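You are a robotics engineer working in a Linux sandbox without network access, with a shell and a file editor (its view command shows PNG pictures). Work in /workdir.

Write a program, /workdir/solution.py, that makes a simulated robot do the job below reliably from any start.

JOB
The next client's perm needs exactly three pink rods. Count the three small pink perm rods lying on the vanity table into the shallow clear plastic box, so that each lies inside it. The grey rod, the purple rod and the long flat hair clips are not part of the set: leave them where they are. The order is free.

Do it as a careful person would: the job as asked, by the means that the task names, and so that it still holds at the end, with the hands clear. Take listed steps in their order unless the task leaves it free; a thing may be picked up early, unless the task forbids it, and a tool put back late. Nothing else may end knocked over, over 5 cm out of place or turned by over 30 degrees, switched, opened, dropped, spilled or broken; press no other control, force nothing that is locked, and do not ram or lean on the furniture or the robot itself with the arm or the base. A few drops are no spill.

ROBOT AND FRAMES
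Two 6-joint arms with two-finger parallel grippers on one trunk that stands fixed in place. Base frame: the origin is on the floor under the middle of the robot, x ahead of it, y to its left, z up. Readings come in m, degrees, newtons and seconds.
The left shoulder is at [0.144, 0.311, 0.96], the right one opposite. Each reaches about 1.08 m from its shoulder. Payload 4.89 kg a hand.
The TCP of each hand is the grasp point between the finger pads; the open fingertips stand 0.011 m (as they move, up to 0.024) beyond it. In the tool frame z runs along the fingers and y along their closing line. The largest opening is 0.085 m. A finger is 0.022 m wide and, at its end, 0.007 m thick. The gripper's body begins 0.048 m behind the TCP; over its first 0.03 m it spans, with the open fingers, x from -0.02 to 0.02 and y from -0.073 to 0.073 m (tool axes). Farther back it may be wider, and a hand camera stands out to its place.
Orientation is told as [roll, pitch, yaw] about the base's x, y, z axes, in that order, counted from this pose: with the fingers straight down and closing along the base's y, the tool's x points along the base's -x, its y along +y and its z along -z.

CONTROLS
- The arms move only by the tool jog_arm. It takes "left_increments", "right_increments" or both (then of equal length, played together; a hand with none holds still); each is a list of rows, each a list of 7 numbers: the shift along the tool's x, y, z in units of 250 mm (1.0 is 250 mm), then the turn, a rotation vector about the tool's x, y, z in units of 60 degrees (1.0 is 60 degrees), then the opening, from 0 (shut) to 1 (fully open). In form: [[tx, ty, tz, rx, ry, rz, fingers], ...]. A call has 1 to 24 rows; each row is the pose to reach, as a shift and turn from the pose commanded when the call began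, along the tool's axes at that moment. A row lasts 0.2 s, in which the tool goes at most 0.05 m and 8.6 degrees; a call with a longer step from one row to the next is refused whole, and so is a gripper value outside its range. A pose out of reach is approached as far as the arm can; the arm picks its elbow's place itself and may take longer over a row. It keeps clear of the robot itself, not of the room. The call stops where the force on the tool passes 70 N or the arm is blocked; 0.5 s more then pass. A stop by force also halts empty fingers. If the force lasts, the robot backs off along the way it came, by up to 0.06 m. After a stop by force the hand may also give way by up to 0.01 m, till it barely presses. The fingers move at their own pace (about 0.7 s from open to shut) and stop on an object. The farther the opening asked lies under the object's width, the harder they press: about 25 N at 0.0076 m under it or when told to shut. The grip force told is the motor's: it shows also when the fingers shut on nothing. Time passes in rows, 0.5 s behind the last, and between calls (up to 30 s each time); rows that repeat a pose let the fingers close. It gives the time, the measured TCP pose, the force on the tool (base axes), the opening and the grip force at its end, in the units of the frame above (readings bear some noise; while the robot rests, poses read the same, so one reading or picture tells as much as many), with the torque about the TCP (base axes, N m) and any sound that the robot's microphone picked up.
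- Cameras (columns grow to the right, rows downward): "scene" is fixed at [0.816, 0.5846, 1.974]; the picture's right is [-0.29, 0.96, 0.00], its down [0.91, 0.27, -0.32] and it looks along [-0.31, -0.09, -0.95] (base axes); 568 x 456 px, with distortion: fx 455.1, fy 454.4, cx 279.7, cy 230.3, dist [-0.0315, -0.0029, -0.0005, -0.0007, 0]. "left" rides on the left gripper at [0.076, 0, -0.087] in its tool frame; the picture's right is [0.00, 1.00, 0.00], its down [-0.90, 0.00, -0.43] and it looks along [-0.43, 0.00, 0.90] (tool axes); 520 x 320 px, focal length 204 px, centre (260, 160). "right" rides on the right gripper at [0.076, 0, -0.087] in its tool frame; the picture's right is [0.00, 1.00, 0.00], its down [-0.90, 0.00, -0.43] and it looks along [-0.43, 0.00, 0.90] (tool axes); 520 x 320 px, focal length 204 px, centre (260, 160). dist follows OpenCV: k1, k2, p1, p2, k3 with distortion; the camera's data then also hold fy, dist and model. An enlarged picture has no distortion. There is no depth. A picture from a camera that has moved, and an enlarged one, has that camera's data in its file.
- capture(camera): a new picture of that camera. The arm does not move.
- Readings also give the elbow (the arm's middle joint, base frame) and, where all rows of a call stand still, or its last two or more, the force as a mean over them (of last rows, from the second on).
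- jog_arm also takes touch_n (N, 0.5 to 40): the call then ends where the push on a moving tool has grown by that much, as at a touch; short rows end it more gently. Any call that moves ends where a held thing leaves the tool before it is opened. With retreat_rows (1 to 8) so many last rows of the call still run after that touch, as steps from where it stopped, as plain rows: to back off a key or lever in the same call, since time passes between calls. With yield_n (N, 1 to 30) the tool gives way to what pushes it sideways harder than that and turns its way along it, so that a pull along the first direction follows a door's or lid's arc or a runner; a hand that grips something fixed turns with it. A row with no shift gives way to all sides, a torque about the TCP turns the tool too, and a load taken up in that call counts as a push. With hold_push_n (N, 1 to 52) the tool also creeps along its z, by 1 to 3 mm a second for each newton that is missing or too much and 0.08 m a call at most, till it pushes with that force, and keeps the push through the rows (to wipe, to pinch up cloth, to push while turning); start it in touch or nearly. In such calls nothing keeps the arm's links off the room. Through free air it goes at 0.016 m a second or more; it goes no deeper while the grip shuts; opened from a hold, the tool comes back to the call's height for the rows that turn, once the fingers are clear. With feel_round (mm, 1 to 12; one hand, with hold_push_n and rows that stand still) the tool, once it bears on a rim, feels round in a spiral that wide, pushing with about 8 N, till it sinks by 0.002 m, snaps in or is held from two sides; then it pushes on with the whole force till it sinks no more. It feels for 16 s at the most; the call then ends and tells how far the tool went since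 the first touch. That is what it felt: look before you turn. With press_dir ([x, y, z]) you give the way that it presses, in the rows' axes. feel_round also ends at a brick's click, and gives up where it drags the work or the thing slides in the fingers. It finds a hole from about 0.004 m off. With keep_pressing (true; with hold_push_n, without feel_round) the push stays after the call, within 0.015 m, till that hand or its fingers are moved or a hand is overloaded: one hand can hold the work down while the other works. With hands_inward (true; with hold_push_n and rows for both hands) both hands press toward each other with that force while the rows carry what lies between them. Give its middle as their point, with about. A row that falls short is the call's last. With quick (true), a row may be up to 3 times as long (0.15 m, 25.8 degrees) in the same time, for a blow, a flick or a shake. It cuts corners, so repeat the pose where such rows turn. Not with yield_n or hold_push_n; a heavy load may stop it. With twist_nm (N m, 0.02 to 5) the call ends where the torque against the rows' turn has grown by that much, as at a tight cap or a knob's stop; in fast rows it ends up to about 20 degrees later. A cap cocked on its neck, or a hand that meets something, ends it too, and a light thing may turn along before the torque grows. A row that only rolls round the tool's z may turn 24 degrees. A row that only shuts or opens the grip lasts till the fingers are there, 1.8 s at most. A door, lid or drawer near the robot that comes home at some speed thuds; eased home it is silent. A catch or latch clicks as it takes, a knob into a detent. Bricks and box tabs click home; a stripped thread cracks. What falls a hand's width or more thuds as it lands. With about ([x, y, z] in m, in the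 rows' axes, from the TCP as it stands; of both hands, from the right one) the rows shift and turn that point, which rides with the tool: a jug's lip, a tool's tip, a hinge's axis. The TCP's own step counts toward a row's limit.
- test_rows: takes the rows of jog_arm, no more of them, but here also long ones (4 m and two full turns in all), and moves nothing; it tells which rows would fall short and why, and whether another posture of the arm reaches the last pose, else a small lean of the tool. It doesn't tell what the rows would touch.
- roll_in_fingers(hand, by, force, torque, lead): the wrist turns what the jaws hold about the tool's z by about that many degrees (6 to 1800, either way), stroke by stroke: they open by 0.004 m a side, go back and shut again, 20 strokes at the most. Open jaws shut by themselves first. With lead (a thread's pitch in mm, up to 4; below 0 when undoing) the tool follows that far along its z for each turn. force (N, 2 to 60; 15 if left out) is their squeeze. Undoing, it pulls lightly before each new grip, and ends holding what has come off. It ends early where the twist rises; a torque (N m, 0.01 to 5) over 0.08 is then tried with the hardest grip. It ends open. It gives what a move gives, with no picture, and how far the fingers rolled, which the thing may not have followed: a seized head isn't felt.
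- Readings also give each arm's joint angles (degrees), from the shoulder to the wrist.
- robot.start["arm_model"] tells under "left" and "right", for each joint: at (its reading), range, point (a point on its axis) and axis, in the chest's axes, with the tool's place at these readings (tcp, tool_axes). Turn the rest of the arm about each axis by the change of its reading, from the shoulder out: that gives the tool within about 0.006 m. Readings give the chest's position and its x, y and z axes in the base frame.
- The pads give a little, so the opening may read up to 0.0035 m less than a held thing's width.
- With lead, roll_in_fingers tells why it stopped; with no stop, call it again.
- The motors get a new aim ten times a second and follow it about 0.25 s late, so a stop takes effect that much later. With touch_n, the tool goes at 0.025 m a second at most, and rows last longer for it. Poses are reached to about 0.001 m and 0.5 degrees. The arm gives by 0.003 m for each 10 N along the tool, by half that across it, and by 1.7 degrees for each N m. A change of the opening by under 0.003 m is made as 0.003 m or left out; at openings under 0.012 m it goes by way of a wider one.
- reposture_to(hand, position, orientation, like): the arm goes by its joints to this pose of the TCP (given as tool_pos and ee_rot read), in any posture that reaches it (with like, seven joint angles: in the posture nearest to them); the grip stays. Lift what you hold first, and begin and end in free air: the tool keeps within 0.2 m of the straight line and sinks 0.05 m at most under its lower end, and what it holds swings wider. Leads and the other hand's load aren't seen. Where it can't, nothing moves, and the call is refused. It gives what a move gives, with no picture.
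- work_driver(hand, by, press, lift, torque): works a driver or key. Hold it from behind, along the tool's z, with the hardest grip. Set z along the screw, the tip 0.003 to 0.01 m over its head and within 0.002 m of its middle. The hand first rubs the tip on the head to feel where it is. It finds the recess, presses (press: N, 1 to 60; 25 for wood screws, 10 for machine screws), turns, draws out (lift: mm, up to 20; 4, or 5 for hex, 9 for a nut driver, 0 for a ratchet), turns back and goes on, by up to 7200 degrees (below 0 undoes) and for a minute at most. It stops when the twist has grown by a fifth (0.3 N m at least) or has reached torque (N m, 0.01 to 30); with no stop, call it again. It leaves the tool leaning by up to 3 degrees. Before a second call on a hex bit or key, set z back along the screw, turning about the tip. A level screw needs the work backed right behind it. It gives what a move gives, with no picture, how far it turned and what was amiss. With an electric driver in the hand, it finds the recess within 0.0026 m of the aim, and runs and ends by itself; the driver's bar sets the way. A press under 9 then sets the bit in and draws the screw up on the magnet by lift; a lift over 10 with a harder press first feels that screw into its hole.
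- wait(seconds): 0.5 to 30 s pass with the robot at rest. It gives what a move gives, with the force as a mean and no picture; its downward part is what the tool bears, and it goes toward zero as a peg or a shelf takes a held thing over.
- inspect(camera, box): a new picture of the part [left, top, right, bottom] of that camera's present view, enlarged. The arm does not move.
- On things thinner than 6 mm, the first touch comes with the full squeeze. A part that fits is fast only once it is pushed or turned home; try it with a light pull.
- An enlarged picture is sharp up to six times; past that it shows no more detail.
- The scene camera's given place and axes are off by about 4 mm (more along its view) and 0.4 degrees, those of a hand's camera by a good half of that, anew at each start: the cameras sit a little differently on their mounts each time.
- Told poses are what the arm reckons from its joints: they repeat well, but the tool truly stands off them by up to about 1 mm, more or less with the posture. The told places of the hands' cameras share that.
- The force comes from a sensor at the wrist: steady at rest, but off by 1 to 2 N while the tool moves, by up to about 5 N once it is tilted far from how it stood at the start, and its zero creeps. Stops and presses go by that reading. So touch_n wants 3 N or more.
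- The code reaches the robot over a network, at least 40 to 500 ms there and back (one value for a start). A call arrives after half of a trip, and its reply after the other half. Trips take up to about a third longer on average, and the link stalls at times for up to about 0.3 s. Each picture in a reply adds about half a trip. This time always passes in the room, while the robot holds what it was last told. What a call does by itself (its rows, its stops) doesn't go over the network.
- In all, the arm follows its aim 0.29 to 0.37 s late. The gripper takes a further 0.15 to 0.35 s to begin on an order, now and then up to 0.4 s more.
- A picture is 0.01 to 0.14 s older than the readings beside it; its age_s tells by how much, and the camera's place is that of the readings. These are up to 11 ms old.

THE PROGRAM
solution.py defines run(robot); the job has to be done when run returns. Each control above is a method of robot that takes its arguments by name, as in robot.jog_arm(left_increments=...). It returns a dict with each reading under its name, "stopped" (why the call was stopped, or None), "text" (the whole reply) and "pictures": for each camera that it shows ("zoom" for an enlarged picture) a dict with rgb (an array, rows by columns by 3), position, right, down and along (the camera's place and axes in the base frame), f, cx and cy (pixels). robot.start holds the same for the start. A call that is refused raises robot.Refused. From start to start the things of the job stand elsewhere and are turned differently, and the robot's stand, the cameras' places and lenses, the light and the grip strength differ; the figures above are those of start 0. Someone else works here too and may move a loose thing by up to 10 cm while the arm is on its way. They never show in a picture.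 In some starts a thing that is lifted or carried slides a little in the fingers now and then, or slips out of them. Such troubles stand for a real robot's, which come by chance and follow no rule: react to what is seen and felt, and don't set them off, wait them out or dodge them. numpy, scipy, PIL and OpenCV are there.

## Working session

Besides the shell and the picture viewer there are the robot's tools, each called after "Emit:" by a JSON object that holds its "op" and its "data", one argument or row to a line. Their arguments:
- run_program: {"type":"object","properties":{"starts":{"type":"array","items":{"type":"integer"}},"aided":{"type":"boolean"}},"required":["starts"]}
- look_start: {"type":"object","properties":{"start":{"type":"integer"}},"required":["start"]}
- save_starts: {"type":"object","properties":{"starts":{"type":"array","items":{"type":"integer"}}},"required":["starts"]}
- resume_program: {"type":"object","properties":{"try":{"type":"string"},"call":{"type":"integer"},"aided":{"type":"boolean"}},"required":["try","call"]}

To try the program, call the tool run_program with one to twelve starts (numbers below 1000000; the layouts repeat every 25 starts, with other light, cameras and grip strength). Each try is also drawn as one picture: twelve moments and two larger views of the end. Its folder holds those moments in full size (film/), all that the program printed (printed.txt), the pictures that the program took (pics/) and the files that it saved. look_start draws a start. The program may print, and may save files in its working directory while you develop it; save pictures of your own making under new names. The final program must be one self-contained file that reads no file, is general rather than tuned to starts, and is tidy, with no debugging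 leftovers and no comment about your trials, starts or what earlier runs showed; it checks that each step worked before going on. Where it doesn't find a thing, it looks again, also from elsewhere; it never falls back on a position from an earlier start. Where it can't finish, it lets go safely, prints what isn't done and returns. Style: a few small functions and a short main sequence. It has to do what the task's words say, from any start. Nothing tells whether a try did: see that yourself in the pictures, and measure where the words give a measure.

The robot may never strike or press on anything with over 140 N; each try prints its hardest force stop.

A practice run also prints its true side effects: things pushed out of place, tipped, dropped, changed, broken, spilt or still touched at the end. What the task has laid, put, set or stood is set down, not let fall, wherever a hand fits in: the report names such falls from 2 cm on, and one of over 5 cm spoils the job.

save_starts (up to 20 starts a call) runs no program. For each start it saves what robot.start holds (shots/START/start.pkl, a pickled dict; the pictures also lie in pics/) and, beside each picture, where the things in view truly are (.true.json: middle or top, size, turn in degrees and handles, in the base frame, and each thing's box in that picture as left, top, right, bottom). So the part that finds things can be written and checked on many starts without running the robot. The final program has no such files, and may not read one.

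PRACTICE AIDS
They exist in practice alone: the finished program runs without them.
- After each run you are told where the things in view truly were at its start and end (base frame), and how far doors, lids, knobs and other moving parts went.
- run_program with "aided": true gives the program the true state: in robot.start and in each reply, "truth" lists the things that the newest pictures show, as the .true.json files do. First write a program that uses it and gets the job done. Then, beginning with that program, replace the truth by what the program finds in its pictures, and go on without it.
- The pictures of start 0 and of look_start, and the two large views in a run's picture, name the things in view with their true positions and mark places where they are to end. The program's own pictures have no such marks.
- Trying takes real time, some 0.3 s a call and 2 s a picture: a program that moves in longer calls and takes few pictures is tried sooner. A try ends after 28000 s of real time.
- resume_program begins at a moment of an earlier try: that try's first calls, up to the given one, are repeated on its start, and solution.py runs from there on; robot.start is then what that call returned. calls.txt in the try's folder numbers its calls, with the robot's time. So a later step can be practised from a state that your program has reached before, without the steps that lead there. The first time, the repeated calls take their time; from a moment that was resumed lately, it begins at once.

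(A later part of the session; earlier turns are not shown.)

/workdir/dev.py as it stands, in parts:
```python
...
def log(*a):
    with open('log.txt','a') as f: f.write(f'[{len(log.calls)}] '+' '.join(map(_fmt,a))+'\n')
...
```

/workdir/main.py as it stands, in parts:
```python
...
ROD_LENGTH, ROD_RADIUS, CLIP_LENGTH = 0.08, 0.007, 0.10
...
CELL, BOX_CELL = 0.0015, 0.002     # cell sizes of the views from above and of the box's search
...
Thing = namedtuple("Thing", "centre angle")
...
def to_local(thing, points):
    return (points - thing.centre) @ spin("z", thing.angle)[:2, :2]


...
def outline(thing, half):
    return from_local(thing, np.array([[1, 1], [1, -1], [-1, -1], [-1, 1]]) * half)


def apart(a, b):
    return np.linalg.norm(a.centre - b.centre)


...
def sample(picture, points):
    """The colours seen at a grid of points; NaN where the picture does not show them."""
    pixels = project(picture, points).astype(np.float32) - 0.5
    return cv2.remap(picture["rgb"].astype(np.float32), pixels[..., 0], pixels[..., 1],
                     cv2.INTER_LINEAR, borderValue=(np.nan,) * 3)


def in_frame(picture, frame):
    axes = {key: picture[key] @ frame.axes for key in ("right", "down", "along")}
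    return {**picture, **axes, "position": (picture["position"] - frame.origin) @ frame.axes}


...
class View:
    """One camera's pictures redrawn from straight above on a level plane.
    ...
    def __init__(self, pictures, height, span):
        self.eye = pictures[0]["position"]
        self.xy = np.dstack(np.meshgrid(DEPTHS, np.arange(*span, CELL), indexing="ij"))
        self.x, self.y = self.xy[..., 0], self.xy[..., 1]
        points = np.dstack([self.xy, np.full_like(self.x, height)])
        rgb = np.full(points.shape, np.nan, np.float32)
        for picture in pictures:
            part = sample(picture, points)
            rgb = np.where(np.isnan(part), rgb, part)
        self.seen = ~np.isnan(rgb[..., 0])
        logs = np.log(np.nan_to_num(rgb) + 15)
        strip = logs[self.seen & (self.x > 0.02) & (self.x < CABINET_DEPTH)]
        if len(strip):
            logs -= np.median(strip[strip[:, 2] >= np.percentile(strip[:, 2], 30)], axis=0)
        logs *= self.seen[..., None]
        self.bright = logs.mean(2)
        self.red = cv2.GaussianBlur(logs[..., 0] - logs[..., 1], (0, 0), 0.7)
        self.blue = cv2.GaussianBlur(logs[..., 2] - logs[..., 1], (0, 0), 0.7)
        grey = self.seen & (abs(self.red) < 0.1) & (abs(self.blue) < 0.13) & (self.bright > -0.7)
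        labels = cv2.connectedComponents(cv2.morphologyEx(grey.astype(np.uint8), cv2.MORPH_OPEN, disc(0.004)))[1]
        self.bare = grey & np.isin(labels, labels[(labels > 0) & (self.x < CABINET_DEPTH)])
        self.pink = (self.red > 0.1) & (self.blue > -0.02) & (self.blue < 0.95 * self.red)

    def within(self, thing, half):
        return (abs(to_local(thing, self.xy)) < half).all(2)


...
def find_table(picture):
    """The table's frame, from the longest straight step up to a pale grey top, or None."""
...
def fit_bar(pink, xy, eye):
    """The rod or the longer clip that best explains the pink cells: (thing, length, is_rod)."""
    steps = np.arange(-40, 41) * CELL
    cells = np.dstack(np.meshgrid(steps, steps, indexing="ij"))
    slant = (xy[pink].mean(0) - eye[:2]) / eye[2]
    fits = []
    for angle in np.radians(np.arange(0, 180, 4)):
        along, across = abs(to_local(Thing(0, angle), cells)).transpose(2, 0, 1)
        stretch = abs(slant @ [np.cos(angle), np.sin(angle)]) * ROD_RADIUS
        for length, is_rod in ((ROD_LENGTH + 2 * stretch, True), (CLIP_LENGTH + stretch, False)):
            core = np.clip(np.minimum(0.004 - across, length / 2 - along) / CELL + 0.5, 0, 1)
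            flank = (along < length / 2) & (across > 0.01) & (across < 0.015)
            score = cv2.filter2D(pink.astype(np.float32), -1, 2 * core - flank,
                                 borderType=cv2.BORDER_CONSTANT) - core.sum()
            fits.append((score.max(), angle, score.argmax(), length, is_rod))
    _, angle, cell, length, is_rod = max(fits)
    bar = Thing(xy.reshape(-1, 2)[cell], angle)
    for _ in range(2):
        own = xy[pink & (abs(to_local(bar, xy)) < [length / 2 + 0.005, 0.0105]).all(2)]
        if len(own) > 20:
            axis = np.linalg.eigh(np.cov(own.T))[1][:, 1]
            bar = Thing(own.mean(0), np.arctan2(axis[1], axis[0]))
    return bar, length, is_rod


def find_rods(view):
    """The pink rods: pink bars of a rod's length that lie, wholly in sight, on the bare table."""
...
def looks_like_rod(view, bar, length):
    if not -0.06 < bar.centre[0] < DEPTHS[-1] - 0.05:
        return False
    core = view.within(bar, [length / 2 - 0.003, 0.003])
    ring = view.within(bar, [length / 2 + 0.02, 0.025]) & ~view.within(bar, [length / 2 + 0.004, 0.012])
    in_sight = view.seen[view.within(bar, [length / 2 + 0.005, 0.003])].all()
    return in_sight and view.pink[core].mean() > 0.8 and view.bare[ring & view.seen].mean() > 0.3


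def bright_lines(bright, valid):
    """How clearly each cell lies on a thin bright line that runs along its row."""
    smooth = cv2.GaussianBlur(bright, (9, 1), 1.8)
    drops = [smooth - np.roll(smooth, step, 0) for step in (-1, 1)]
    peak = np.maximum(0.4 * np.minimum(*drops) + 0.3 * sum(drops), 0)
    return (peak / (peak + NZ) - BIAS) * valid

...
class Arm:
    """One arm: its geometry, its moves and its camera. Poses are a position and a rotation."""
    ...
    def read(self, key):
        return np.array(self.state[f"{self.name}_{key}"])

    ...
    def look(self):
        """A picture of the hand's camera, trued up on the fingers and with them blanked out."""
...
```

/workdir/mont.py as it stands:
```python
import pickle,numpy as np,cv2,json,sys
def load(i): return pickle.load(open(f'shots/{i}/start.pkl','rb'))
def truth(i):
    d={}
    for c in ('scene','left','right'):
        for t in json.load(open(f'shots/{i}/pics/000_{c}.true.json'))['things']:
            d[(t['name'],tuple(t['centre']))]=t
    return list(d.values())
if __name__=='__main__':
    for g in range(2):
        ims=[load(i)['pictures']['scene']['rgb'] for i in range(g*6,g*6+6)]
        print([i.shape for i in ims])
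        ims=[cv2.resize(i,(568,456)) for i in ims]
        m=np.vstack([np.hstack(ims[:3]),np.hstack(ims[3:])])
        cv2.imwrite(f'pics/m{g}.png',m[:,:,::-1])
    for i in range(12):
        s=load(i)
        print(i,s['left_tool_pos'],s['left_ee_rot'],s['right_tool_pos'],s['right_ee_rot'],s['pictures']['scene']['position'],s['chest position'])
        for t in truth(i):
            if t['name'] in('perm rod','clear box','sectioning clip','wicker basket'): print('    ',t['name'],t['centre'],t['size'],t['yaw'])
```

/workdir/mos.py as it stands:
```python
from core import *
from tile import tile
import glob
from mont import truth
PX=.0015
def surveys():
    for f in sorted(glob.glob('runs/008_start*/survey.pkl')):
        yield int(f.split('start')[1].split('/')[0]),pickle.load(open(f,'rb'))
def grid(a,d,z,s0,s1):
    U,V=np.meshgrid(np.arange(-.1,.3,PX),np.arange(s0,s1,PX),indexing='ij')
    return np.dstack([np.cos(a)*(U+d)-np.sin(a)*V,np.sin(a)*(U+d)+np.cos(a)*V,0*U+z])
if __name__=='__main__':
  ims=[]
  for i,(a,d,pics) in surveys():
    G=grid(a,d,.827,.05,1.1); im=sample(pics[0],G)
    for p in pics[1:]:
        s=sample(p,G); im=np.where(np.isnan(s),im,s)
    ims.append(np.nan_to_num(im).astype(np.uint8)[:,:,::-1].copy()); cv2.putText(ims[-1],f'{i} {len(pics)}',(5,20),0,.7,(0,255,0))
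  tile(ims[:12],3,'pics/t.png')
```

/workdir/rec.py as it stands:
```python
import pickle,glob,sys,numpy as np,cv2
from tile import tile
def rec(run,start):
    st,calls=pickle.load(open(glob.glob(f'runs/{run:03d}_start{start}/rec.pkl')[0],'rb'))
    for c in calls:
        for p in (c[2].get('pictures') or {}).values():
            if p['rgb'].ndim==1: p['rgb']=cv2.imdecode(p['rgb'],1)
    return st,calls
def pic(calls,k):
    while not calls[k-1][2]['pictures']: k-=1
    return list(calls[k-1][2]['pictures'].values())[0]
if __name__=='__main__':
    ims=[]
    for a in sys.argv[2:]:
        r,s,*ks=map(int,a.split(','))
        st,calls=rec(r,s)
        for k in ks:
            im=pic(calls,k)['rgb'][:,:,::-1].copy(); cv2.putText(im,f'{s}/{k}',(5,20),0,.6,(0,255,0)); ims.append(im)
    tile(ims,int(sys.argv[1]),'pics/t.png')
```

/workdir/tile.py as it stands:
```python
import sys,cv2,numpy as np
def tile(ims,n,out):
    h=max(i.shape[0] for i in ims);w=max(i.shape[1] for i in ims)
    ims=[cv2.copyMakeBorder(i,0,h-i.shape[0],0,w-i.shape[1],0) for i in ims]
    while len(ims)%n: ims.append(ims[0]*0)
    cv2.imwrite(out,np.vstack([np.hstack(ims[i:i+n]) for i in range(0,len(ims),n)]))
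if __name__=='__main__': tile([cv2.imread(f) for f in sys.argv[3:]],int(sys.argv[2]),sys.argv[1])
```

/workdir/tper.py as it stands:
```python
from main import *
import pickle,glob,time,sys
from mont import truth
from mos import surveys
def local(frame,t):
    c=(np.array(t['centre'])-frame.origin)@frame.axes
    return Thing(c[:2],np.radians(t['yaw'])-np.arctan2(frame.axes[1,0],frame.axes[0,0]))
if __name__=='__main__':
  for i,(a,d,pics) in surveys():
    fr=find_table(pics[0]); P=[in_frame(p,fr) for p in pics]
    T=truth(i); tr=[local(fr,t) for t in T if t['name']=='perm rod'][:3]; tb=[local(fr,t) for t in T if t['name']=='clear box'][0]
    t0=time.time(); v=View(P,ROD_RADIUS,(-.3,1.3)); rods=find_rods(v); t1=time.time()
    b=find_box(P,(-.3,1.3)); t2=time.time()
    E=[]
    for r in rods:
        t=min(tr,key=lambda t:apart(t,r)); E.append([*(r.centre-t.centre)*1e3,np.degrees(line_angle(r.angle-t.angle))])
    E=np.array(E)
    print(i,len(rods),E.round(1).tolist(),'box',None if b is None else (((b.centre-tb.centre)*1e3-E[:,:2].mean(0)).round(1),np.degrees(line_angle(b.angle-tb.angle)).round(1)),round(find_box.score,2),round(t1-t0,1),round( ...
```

View /workdir/pics/t.png

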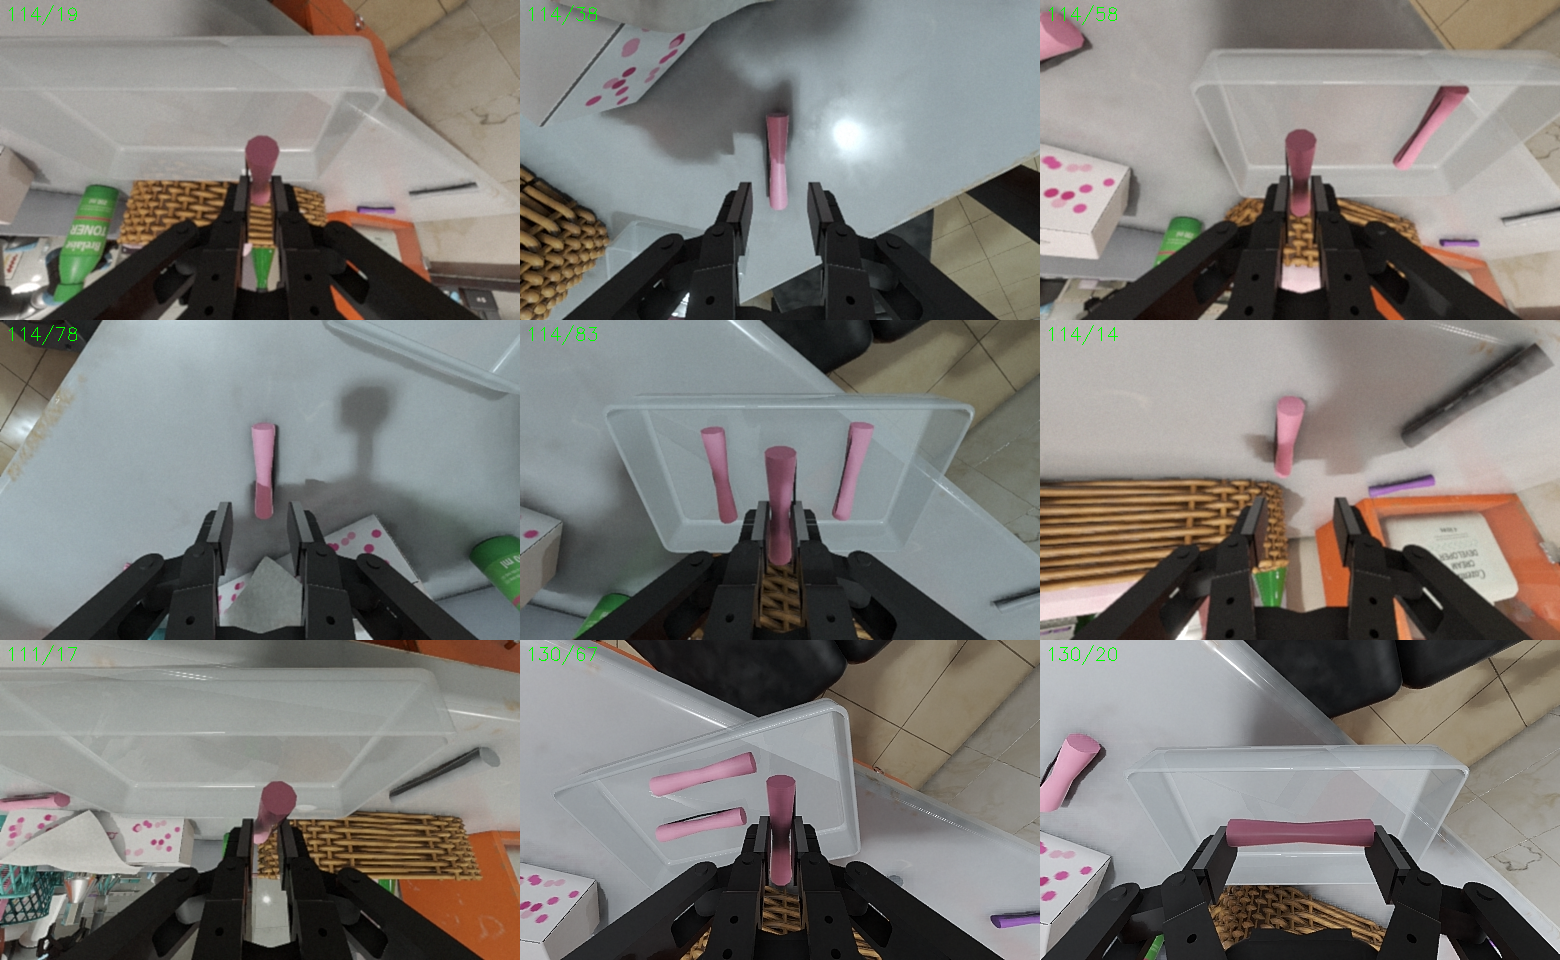

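```bash
cd /workdir && cat > dbg.py <<'E'
from main import *
from rec import rec
from tile import tile
import re,sys
def hand(st,calls,k,fr):
    while calls[k-1][0]!='capture': k-=1
    n,kw,o=calls[k-1]
    class R: start=st; capture=staticmethod(lambda camera:o)
    arm=Arm(R,kw['camera'],fr); arm.state=[c for c in calls[:k] if c[0]=='jog_arm'][-1][2]
    return [arm.look()]
def scene(calls,k,fr):
    j=k-1
    while calls[j][0]=='inspect': j-=1
    return [in_frame(list(c[2]['pictures'].values())[0],fr) for c in calls[j:k]]
def show(P,span,sc=2):
    v=View(P,ROD_RADIUS,span); pts=np.dstack([v.xy,0*v.x+ROD_RADIUS]); rgb=np.full(pts.shape,np.nan,np.float32)
    for p in P:
        s=sample(p,pts); rgb=np.where(np.isnan(s),rgb,s)
    a=np.nan_to_num(rgb).astype(np.uint8)[:,:,::-1].copy(); b=np.dstack([v.bare*120,np.clip(v.red*500,0,255),v.pink*255]).astype(np.uint8)
    rods=find_rods(v); im=cv2.resize(np.hstack([a,b]),None,fx=sc,fy=sc,interpolation=cv2.INTER_NEAREST)
    for r in rods:
        o=((outline(r,[.04,.007])-v.xy[0,0])/CELL*sc+sc/2)[:,::-1].astype(np.int32); cv2.polylines(im,[o],True,(0,255,0))
    return im,v,rods
def get(run,s,k):
    st,calls=rec(run,s); fr=find_table(st['pictures']['scene'])
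    while not calls[k-1][2]['pictures']: k-=1
    return scene(calls,k,fr) if calls[k-1][1]['camera']=='scene' else hand(st,calls,k,fr)
if __name__=='__main__':
    ims=[]
    for a in sys.argv[1:]:
        r,s,k,y=a.split(','); ims.append(show(get(int(r),int(s),int(k)),float(y)+np.array([-.15,.15]))[0])
    tile(ims,2,'pics/t.png')
E
python3 dbg.py 10,114,38,.41 10,130,10,-.2 10,130,67,.62 10,130,70,.62
```

```text
(no output)
```

View /workdir/pics/t.png

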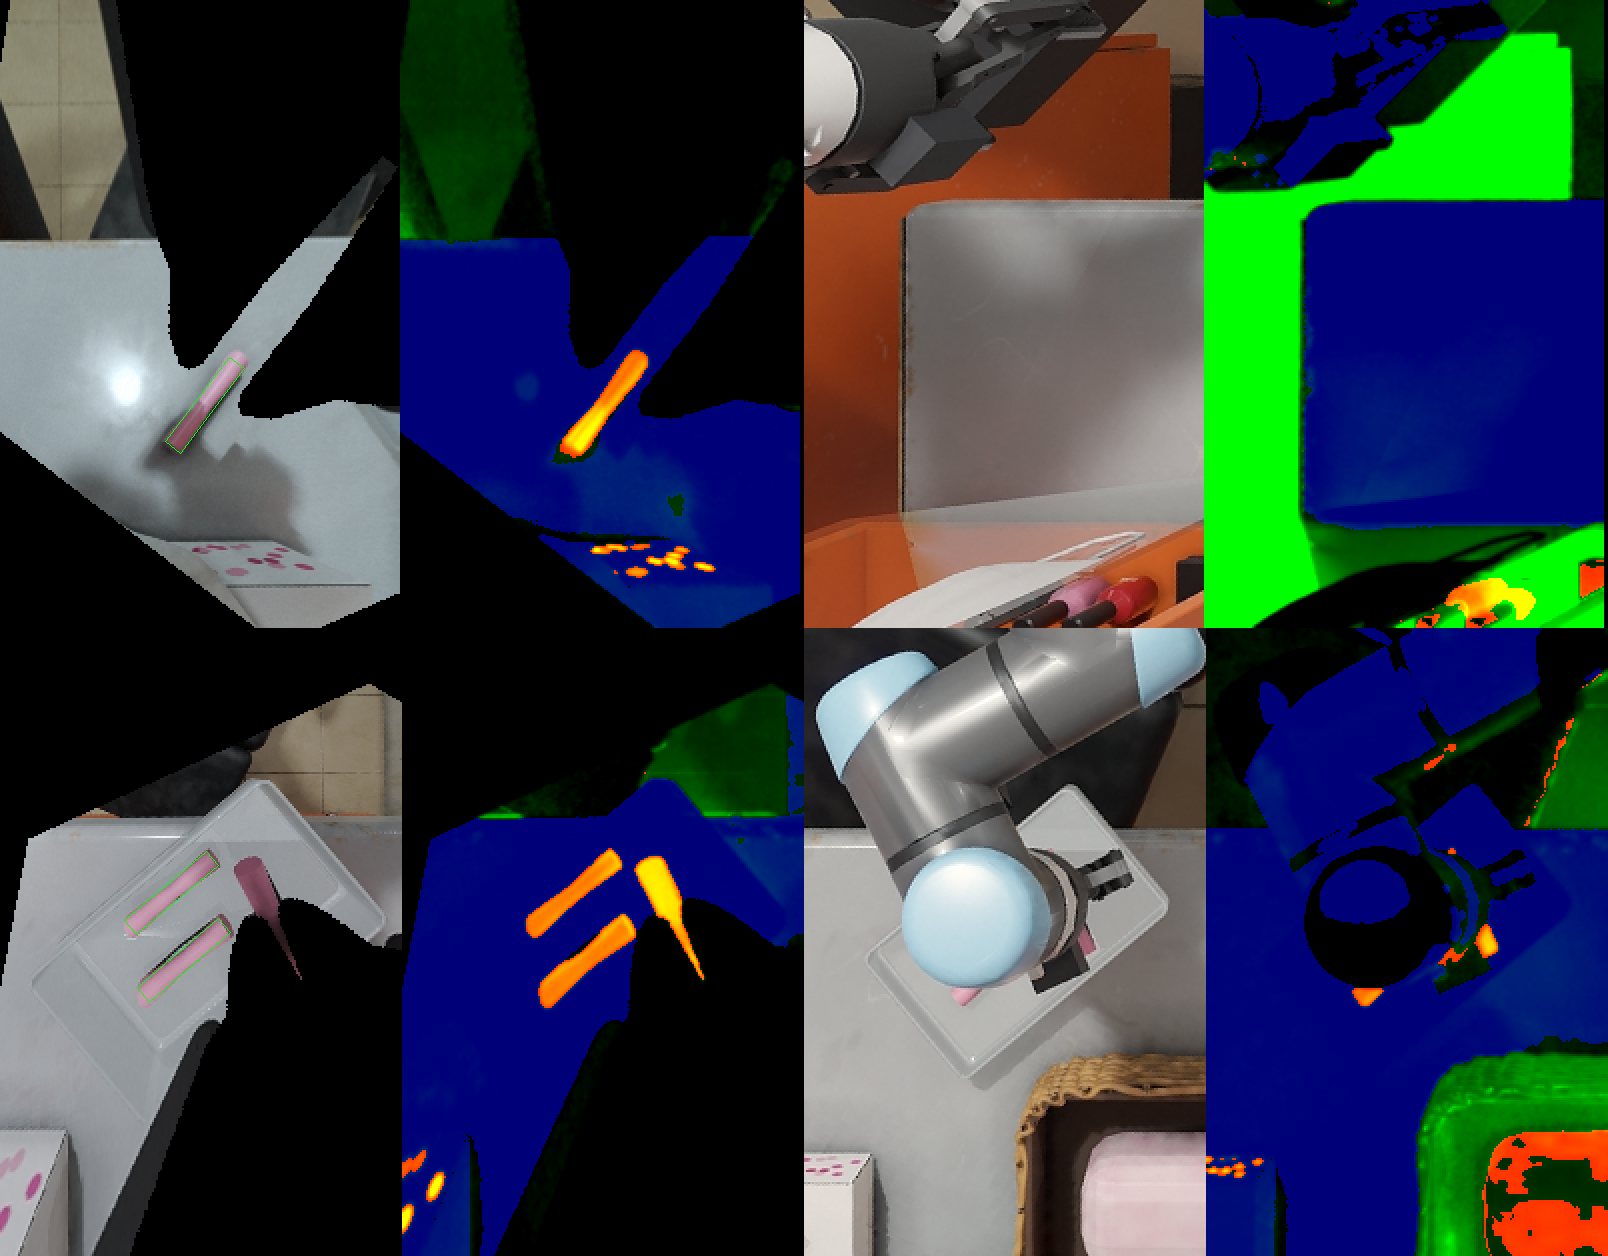

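```bash
cd /workdir && cat > rdata.py <<'E'
"""All views of rods/clip whose true places are known: (name, kind, pictures, [(what, Thing)])"""
from dbg import *
from mont import truth,load
from mos import surveys
from tper import local
import glob
def things(fr,s):
    T=truth(s%25); out=[('rod',local(fr,t)) for t in T if t['name']=='perm rod'][:3]
    cl=[local(fr,t) for t in T if t['name']=='sectioning clip']
    if cl: out.append(('clip',max(cl,key=lambda t:t.centre[1])))
    return out
def items(runs,sv=True):
    if sv:
      for i,(a,d,pics) in surveys():
        fr=find_table(pics[0]); yield f'{i}','scene',[in_frame(p,fr) for p in pics],things(fr,i)
    for r in runs:
        for g in sorted(glob.glob(f'runs/{r:03d}_start*/rec.pkl')):
            g=g[:-8]; s=int(g.split('start')[1]); st,calls=rec(r,s); fr=find_table(st['pictures']['scene']); L=open(g+'/log.txt').read()
            for k in re.findall(r'\[(\d+)\] survey',L)[:1]: yield f'{r},{s},{k}','scene',scene(calls,int(k),fr),things(fr,s)
            for k in re.findall(r'\[(\d+)\] (?:grasp|rod not)',L):
                k=int(k)
                while calls[k-1][0]!='capture': k-=1
                yield f'{r},{s},{k}','hand',hand(st,calls,k,fr),things(fr,s)
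E
cat > rstat.py <<'E'
from rdata import *
for n,kind,P,T in items(map(int,sys.argv[1:])):
    v=View(P,ROD_RADIUS,(-.3,1.3)); out=[]
    for w,t in T:
        m=v.within(t,[.065,.02])&(v.red>.15)&v.pink
        if m.sum()<150: continue
        c=Thing(v.xy[m].mean(0),t.angle); core=v.within(c,[.035,.003])
        if not v.seen[v.within(c,[.055,.003])].all(): continue
        loc=to_local(c,v.xy); slant=(c.centre-v.eye[:2])/v.eye[2]; st=abs(slant@[np.cos(t.angle),np.sin(t.angle)])
        L=[]
        for th in (.1,.15,.2):
            q=(v.red>th)&v.pink&(abs(loc[...,1])<.004)&(abs(loc[...,0])<.065); L.append(q.sum()*CELL**2/.008*1e3)
        out.append(f"{w[0]} red {np.percentile(v.red[core],10):.2f}/{np.median(v.red[core]):.2f} b{np.median(v.blue[core]):.2f} L {L[0]:.0f} {L[1]:.0f} {L[2]:.0f} s{st:.1f}")
    print(n,kind[0],' | '.join(out))
E
python3 rstat.py 9 10
```

```text
26 s r red 0.38/0.42 b0.11 L 86 84 84 s0.2 | r red 0.24/0.25 b0.10 L 85 82 80 s0.0 | r red 0.22/0.24 b0.10 L 83 81 80 s0.1
28 s r red 0.23/0.24 b0.09 L 88 86 84 s0.3 | r red 0.18/0.19 b0.08 L 83 82 40 s0.2 | r red 0.22/0.23 b0.09 L 87 85 83 s0.3 | c red 0.23/0.23 b0.09 L 111 109 105 s0.5
29 s r red 0.21/0.25 b0.09 L 84 82 79 s0.1 | r red 0.23/0.24 b0.09 L 84 82 80 s0.0 | r red 0.22/0.25 b0.10 L 86 84 82 s0.3 | c red 0.20/0.23 b0.08 L 109 107 95 s0.3
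31 s r red 0.28/0.30 b0.11 L 87 87 85 s0.4 | r red 0.24/0.25 b0.10 L 82 80 79 s0.1 | r red 0.21/0.23 b0.09 L 82 80 76 s0.1 | c red 0.27/0.28 b0.11 L 106 104 102 s0.3
32 s r red 0.29/0.32 b0.12 L 84 82 81 s0.1 | r red 0.23/0.26 b0.10 L 84 83 81 s0.2 | r red 0.24/0.26 b0.09 L 85 83 81 s0.2 | c red 0.22/0.26 b0.10 L 109 107 104 s0.3
33 s r red 0.22/0.25 b0.09 L 84 82 79 s0.1 | r red 0.22/0.27 b0.10 L 86 84 82 s0.3 | r red 0.25/0.28 b0.11 L 87 86 84 s0.4 | c red 0.21/0.24 b0.10 L 114 112 109 s0.5
35 s r red 0.31/0.33 b0.12 L 86 86 85 s0.0 | r red 0.30/0.31 b0.11 L 83 82 81 s0.0 | r red 0.26/0.29 b0.10 L 83 81 79 s0.0 | c red 0.23/0.27 b0.09 L 107 106 105 s0.3
39 s r red 0.23/0.25 b0.09 L 86 85 83 s0.3 | r red 0.20/0.22 b0.09 L 90 88 72 s0.6 | r red 0.15/0.17 b0.07 L 91 83 5 s0.1 | c red 0.20/0.21 b0.08 L 125 119 105 s0.8
40 s r red 0.24/0.25 b0.10 L 84 82 81 s0.1 | r red 0.29/0.31 b0.12 L 88 87 85 s0.3 | r red 0.25/0.26 b0.10 L 88 86 83 s0.0 | c red 0.28/0.29 b0.11 L 118 117 114 s0.7
42 s r red 0.29/0.34 b0.12 L 83 81 80 s0.1 | r red 0.26/0.30 b0.11 L 82 81 80 s0.0 | r red 0.23/0.25 b0.09 L 85 84 81 s0.3 | c red 0.18/0.25 b0.09 L 108 106 79 s0.4
45 s r red 0.28/0.29 b0.10 L 86 84 82 s0.2 | r red 0.23/0.25 b0.09 L 86 84 82 s0.3 | r red 0.26/0.31 b0.11 L 83 82 80 s0.0 | c red 0.15/0.24 b0.07 L 103 78 58 s0.2
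48 s r red 0.23/0.24 b0.09 L 84 82 80 s0.1 | r red 0.20/0.22 b0.09 L 85 83 77 s0.2 | r red 0.24/0.25 b0.10 L 83 82 80 s0.0 | c red 0.20/0.23 b0.09 L 107 105 80 s0.3
9,100,9 s r red 0.29/0.31 b0.11 L 82 80 80 s0.1 | r red 0.27/0.29 b0.11 L 83 82 80 s0.1 | r red 0.21/0.24 b0.08 L 87 85 82 s0.3 | c red 0.17/0.22 b0.07 L 105 93 52 s0.3
9,100,12 h r red 0.29/0.31 b0.12 L 89 87 86 s0.4
9,100,43 h r red 0.34/0.44 b0.13 L 91 89 88 s0.5
9,100,70 h r red 0.35/0.45 b0.13 L 90 88 87 s0.5 | c red 0.27/0.28 b0.11 L 108 105 103 s0.7
9,100,93 h r red 0.30/0.46 b0.12 L 90 88 87 s0.5
9,103,8 s r red 0.26/0.27 b0.10 L 84 83 81 s0.1 | r red 0.19/0.23 b0.08 L 82 80 66 s0.1 | r red 0.23/0.24 b0.09 L 83 82 80 s0.0 | c red 0.21/0.23 b0.08 L 107 106 103 s0.3
9,103,11 h r red 0.36/0.41 b0.14 L 94 92 91 s0.7
9,103,31 h r red 0.30/0.41 b0.13 L 86 85 81 s0.3
9,103,47 h r red 0.24/0.25 b0.10 L 90 90 88 s0.5
9,103,67 h r red 0.18/0.21 b0.07 L 85 84 57 s0.0
10,111,8 s r red 0.21/0.24 b0.09 L 82 80 77 s0.1 | r red 0.23/0.24 b0.09 L 86 84 83 s0.3 | r red 0.23/0.24 b0.10 L 87 86 84 s0.4 | c red 0.23/0.24 b0.09 L 112 111 109 s0.5
10,111,11 h r red 0.21/0.28 b0.11 L 95 93 92 s1.0
10,111,34 h r red 0.17/0.21 b0.08 L 87 84 56 s0.0
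10,111,54 h r red 0.26/0.38 b0.13 L 96 95 94 s0.7
10,114,10 s r red 0.29/0.30 b0.11 L 85 83 82 s0.1 | r red 0.28/0.30 b0.12 L 86 84 83 s0.3 | r red 0.22/0.26 b0.10 L 92 88 83 s0.2 | c red 0.25/0.27 b0.10 L 126 123 118 s0.5
10,114,13 h r red 0.28/0.42 b0.13 L 102 100 98 s1.4
10,114,38 h r red 0.23/0.34 b0.11 L 96 92 89 s0.5
10,114,52 h r red 0.21/0.25 b0.10 L 84 83 72 s0.7 | r red 0.38/0.44 b0.14 L 104 100 97 s0.9 | c red 0.38/0.45 b0.14 L 124 123 122 s0.4
10,114,77 h r red 0.30/0.34 b0.12 L 96 94 93 s0.6
10,128,9 s r red 0.25/0.26 b0.09 L 84 82 79 s0.0 | r red 0.23/0.25 b0.09 L 87 86 84 s0.4 | r red 0.25/0.27 b0.10 L 86 86 84 s0.3 | c red 0.24/0.25 b0.10 L 114 112 110 s0.6
10,128,12 h r red 0.40/0.46 b0.14 L 94 92 92 s0.7
10,128,33 h r red 0.29/0.40 b0.15 L 90 89 88 s0.6 | c red 0.28/0.29 b0.11 L 131 131 131 s2.2
10,128,54 h r red 0.44/0.45 b0.15 L 91 91 90 s0.6
10,130,10 s r red 0.20/0.24 b0.09 L 82 81 73 s0.0 | r red 0.25/0.27 b0.10 L 88 87 85 s0.5 | r red 0.26/0.28 b0.11 L 86 84 82 s0.3 | c red 0.25/0.26 b0.10 L 112 110 109 s0.5
10,130,14 h r red 0.17/0.38 b0.16 L 83 78 64 s0.0
10,130,38 h r red 0.27/0.28 b0.11 L 90 88 87 s0.5
10,130,61 h r red 0.44/0.45 b0.15 L 91 90 88 s0.6
```

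```bash
cd /workdir && python3 - <<'E'
s=open('main.py').read()
def rep(a,b):
    global s
    assert s.count(a)==1,(s.count(a),a); s=s.replace(a,b)
rep('''        stretch = abs(slant @ [np.cos(angle), np.sin(angle)]) * ROD_RADIUS
        for length, is_rod in ((ROD_LENGTH + 2 * stretch, True), (CLIP_LENGTH + stretch, False)):
''','''        stretch = 0.005 + 2 * ROD_RADIUS * abs(slant @ [np.cos(angle), np.sin(angle)])
        for length, is_rod in ((ROD_LENGTH + stretch, True), (CLIP_LENGTH + stretch, False)):
''')
rep("(self.blue < 0.95 * self.red)","(self.blue < 0.85 * self.red)")
old=s[s.index("    core = view.within(bar, [length / 2 - 0.003, 0.003])"):s.index("def bright_lines")]
rep(old,'''    core = view.within(bar, [length / 2 - 0.005, 0.003])
    ring = view.seen & view.within(bar, [length / 2 + 0.02, 0.025]) & ~view.within(bar, [length / 2 + 0.003, 0.012])
    return (view.seen[view.within(bar, [length / 2 + 0.004, 0.003])].all()
            and view.pink[core].mean() > 0.8 and view.bare[ring].mean() > 0.3
            and np.median(view.red[core]) > max(0.14, np.median(view.red[ring & view.bare]) + 0.09))


''')
open('main.py','w').write(s)
E
cat > rtest.py <<'E'
from rdata import *
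for n,kind,P,T in items(map(int,sys.argv[1:])):
    v=View(P,ROD_RADIUS,(-.5,1.3)); R=find_rods(v); tr=[t for w,t in T if w=='rod']
    e=[min(apart(r,t) for t in tr)*1e3 for r in R]
    if kind=='scene' and (len(R)!=3 or max(e)>20) or kind=='hand' and (not R or min(e)>10): print(n,kind,np.round(e))
E
python3 rtest.py 9 10; cat main.py dev.py > solution.py
```

```text
(no output)
```

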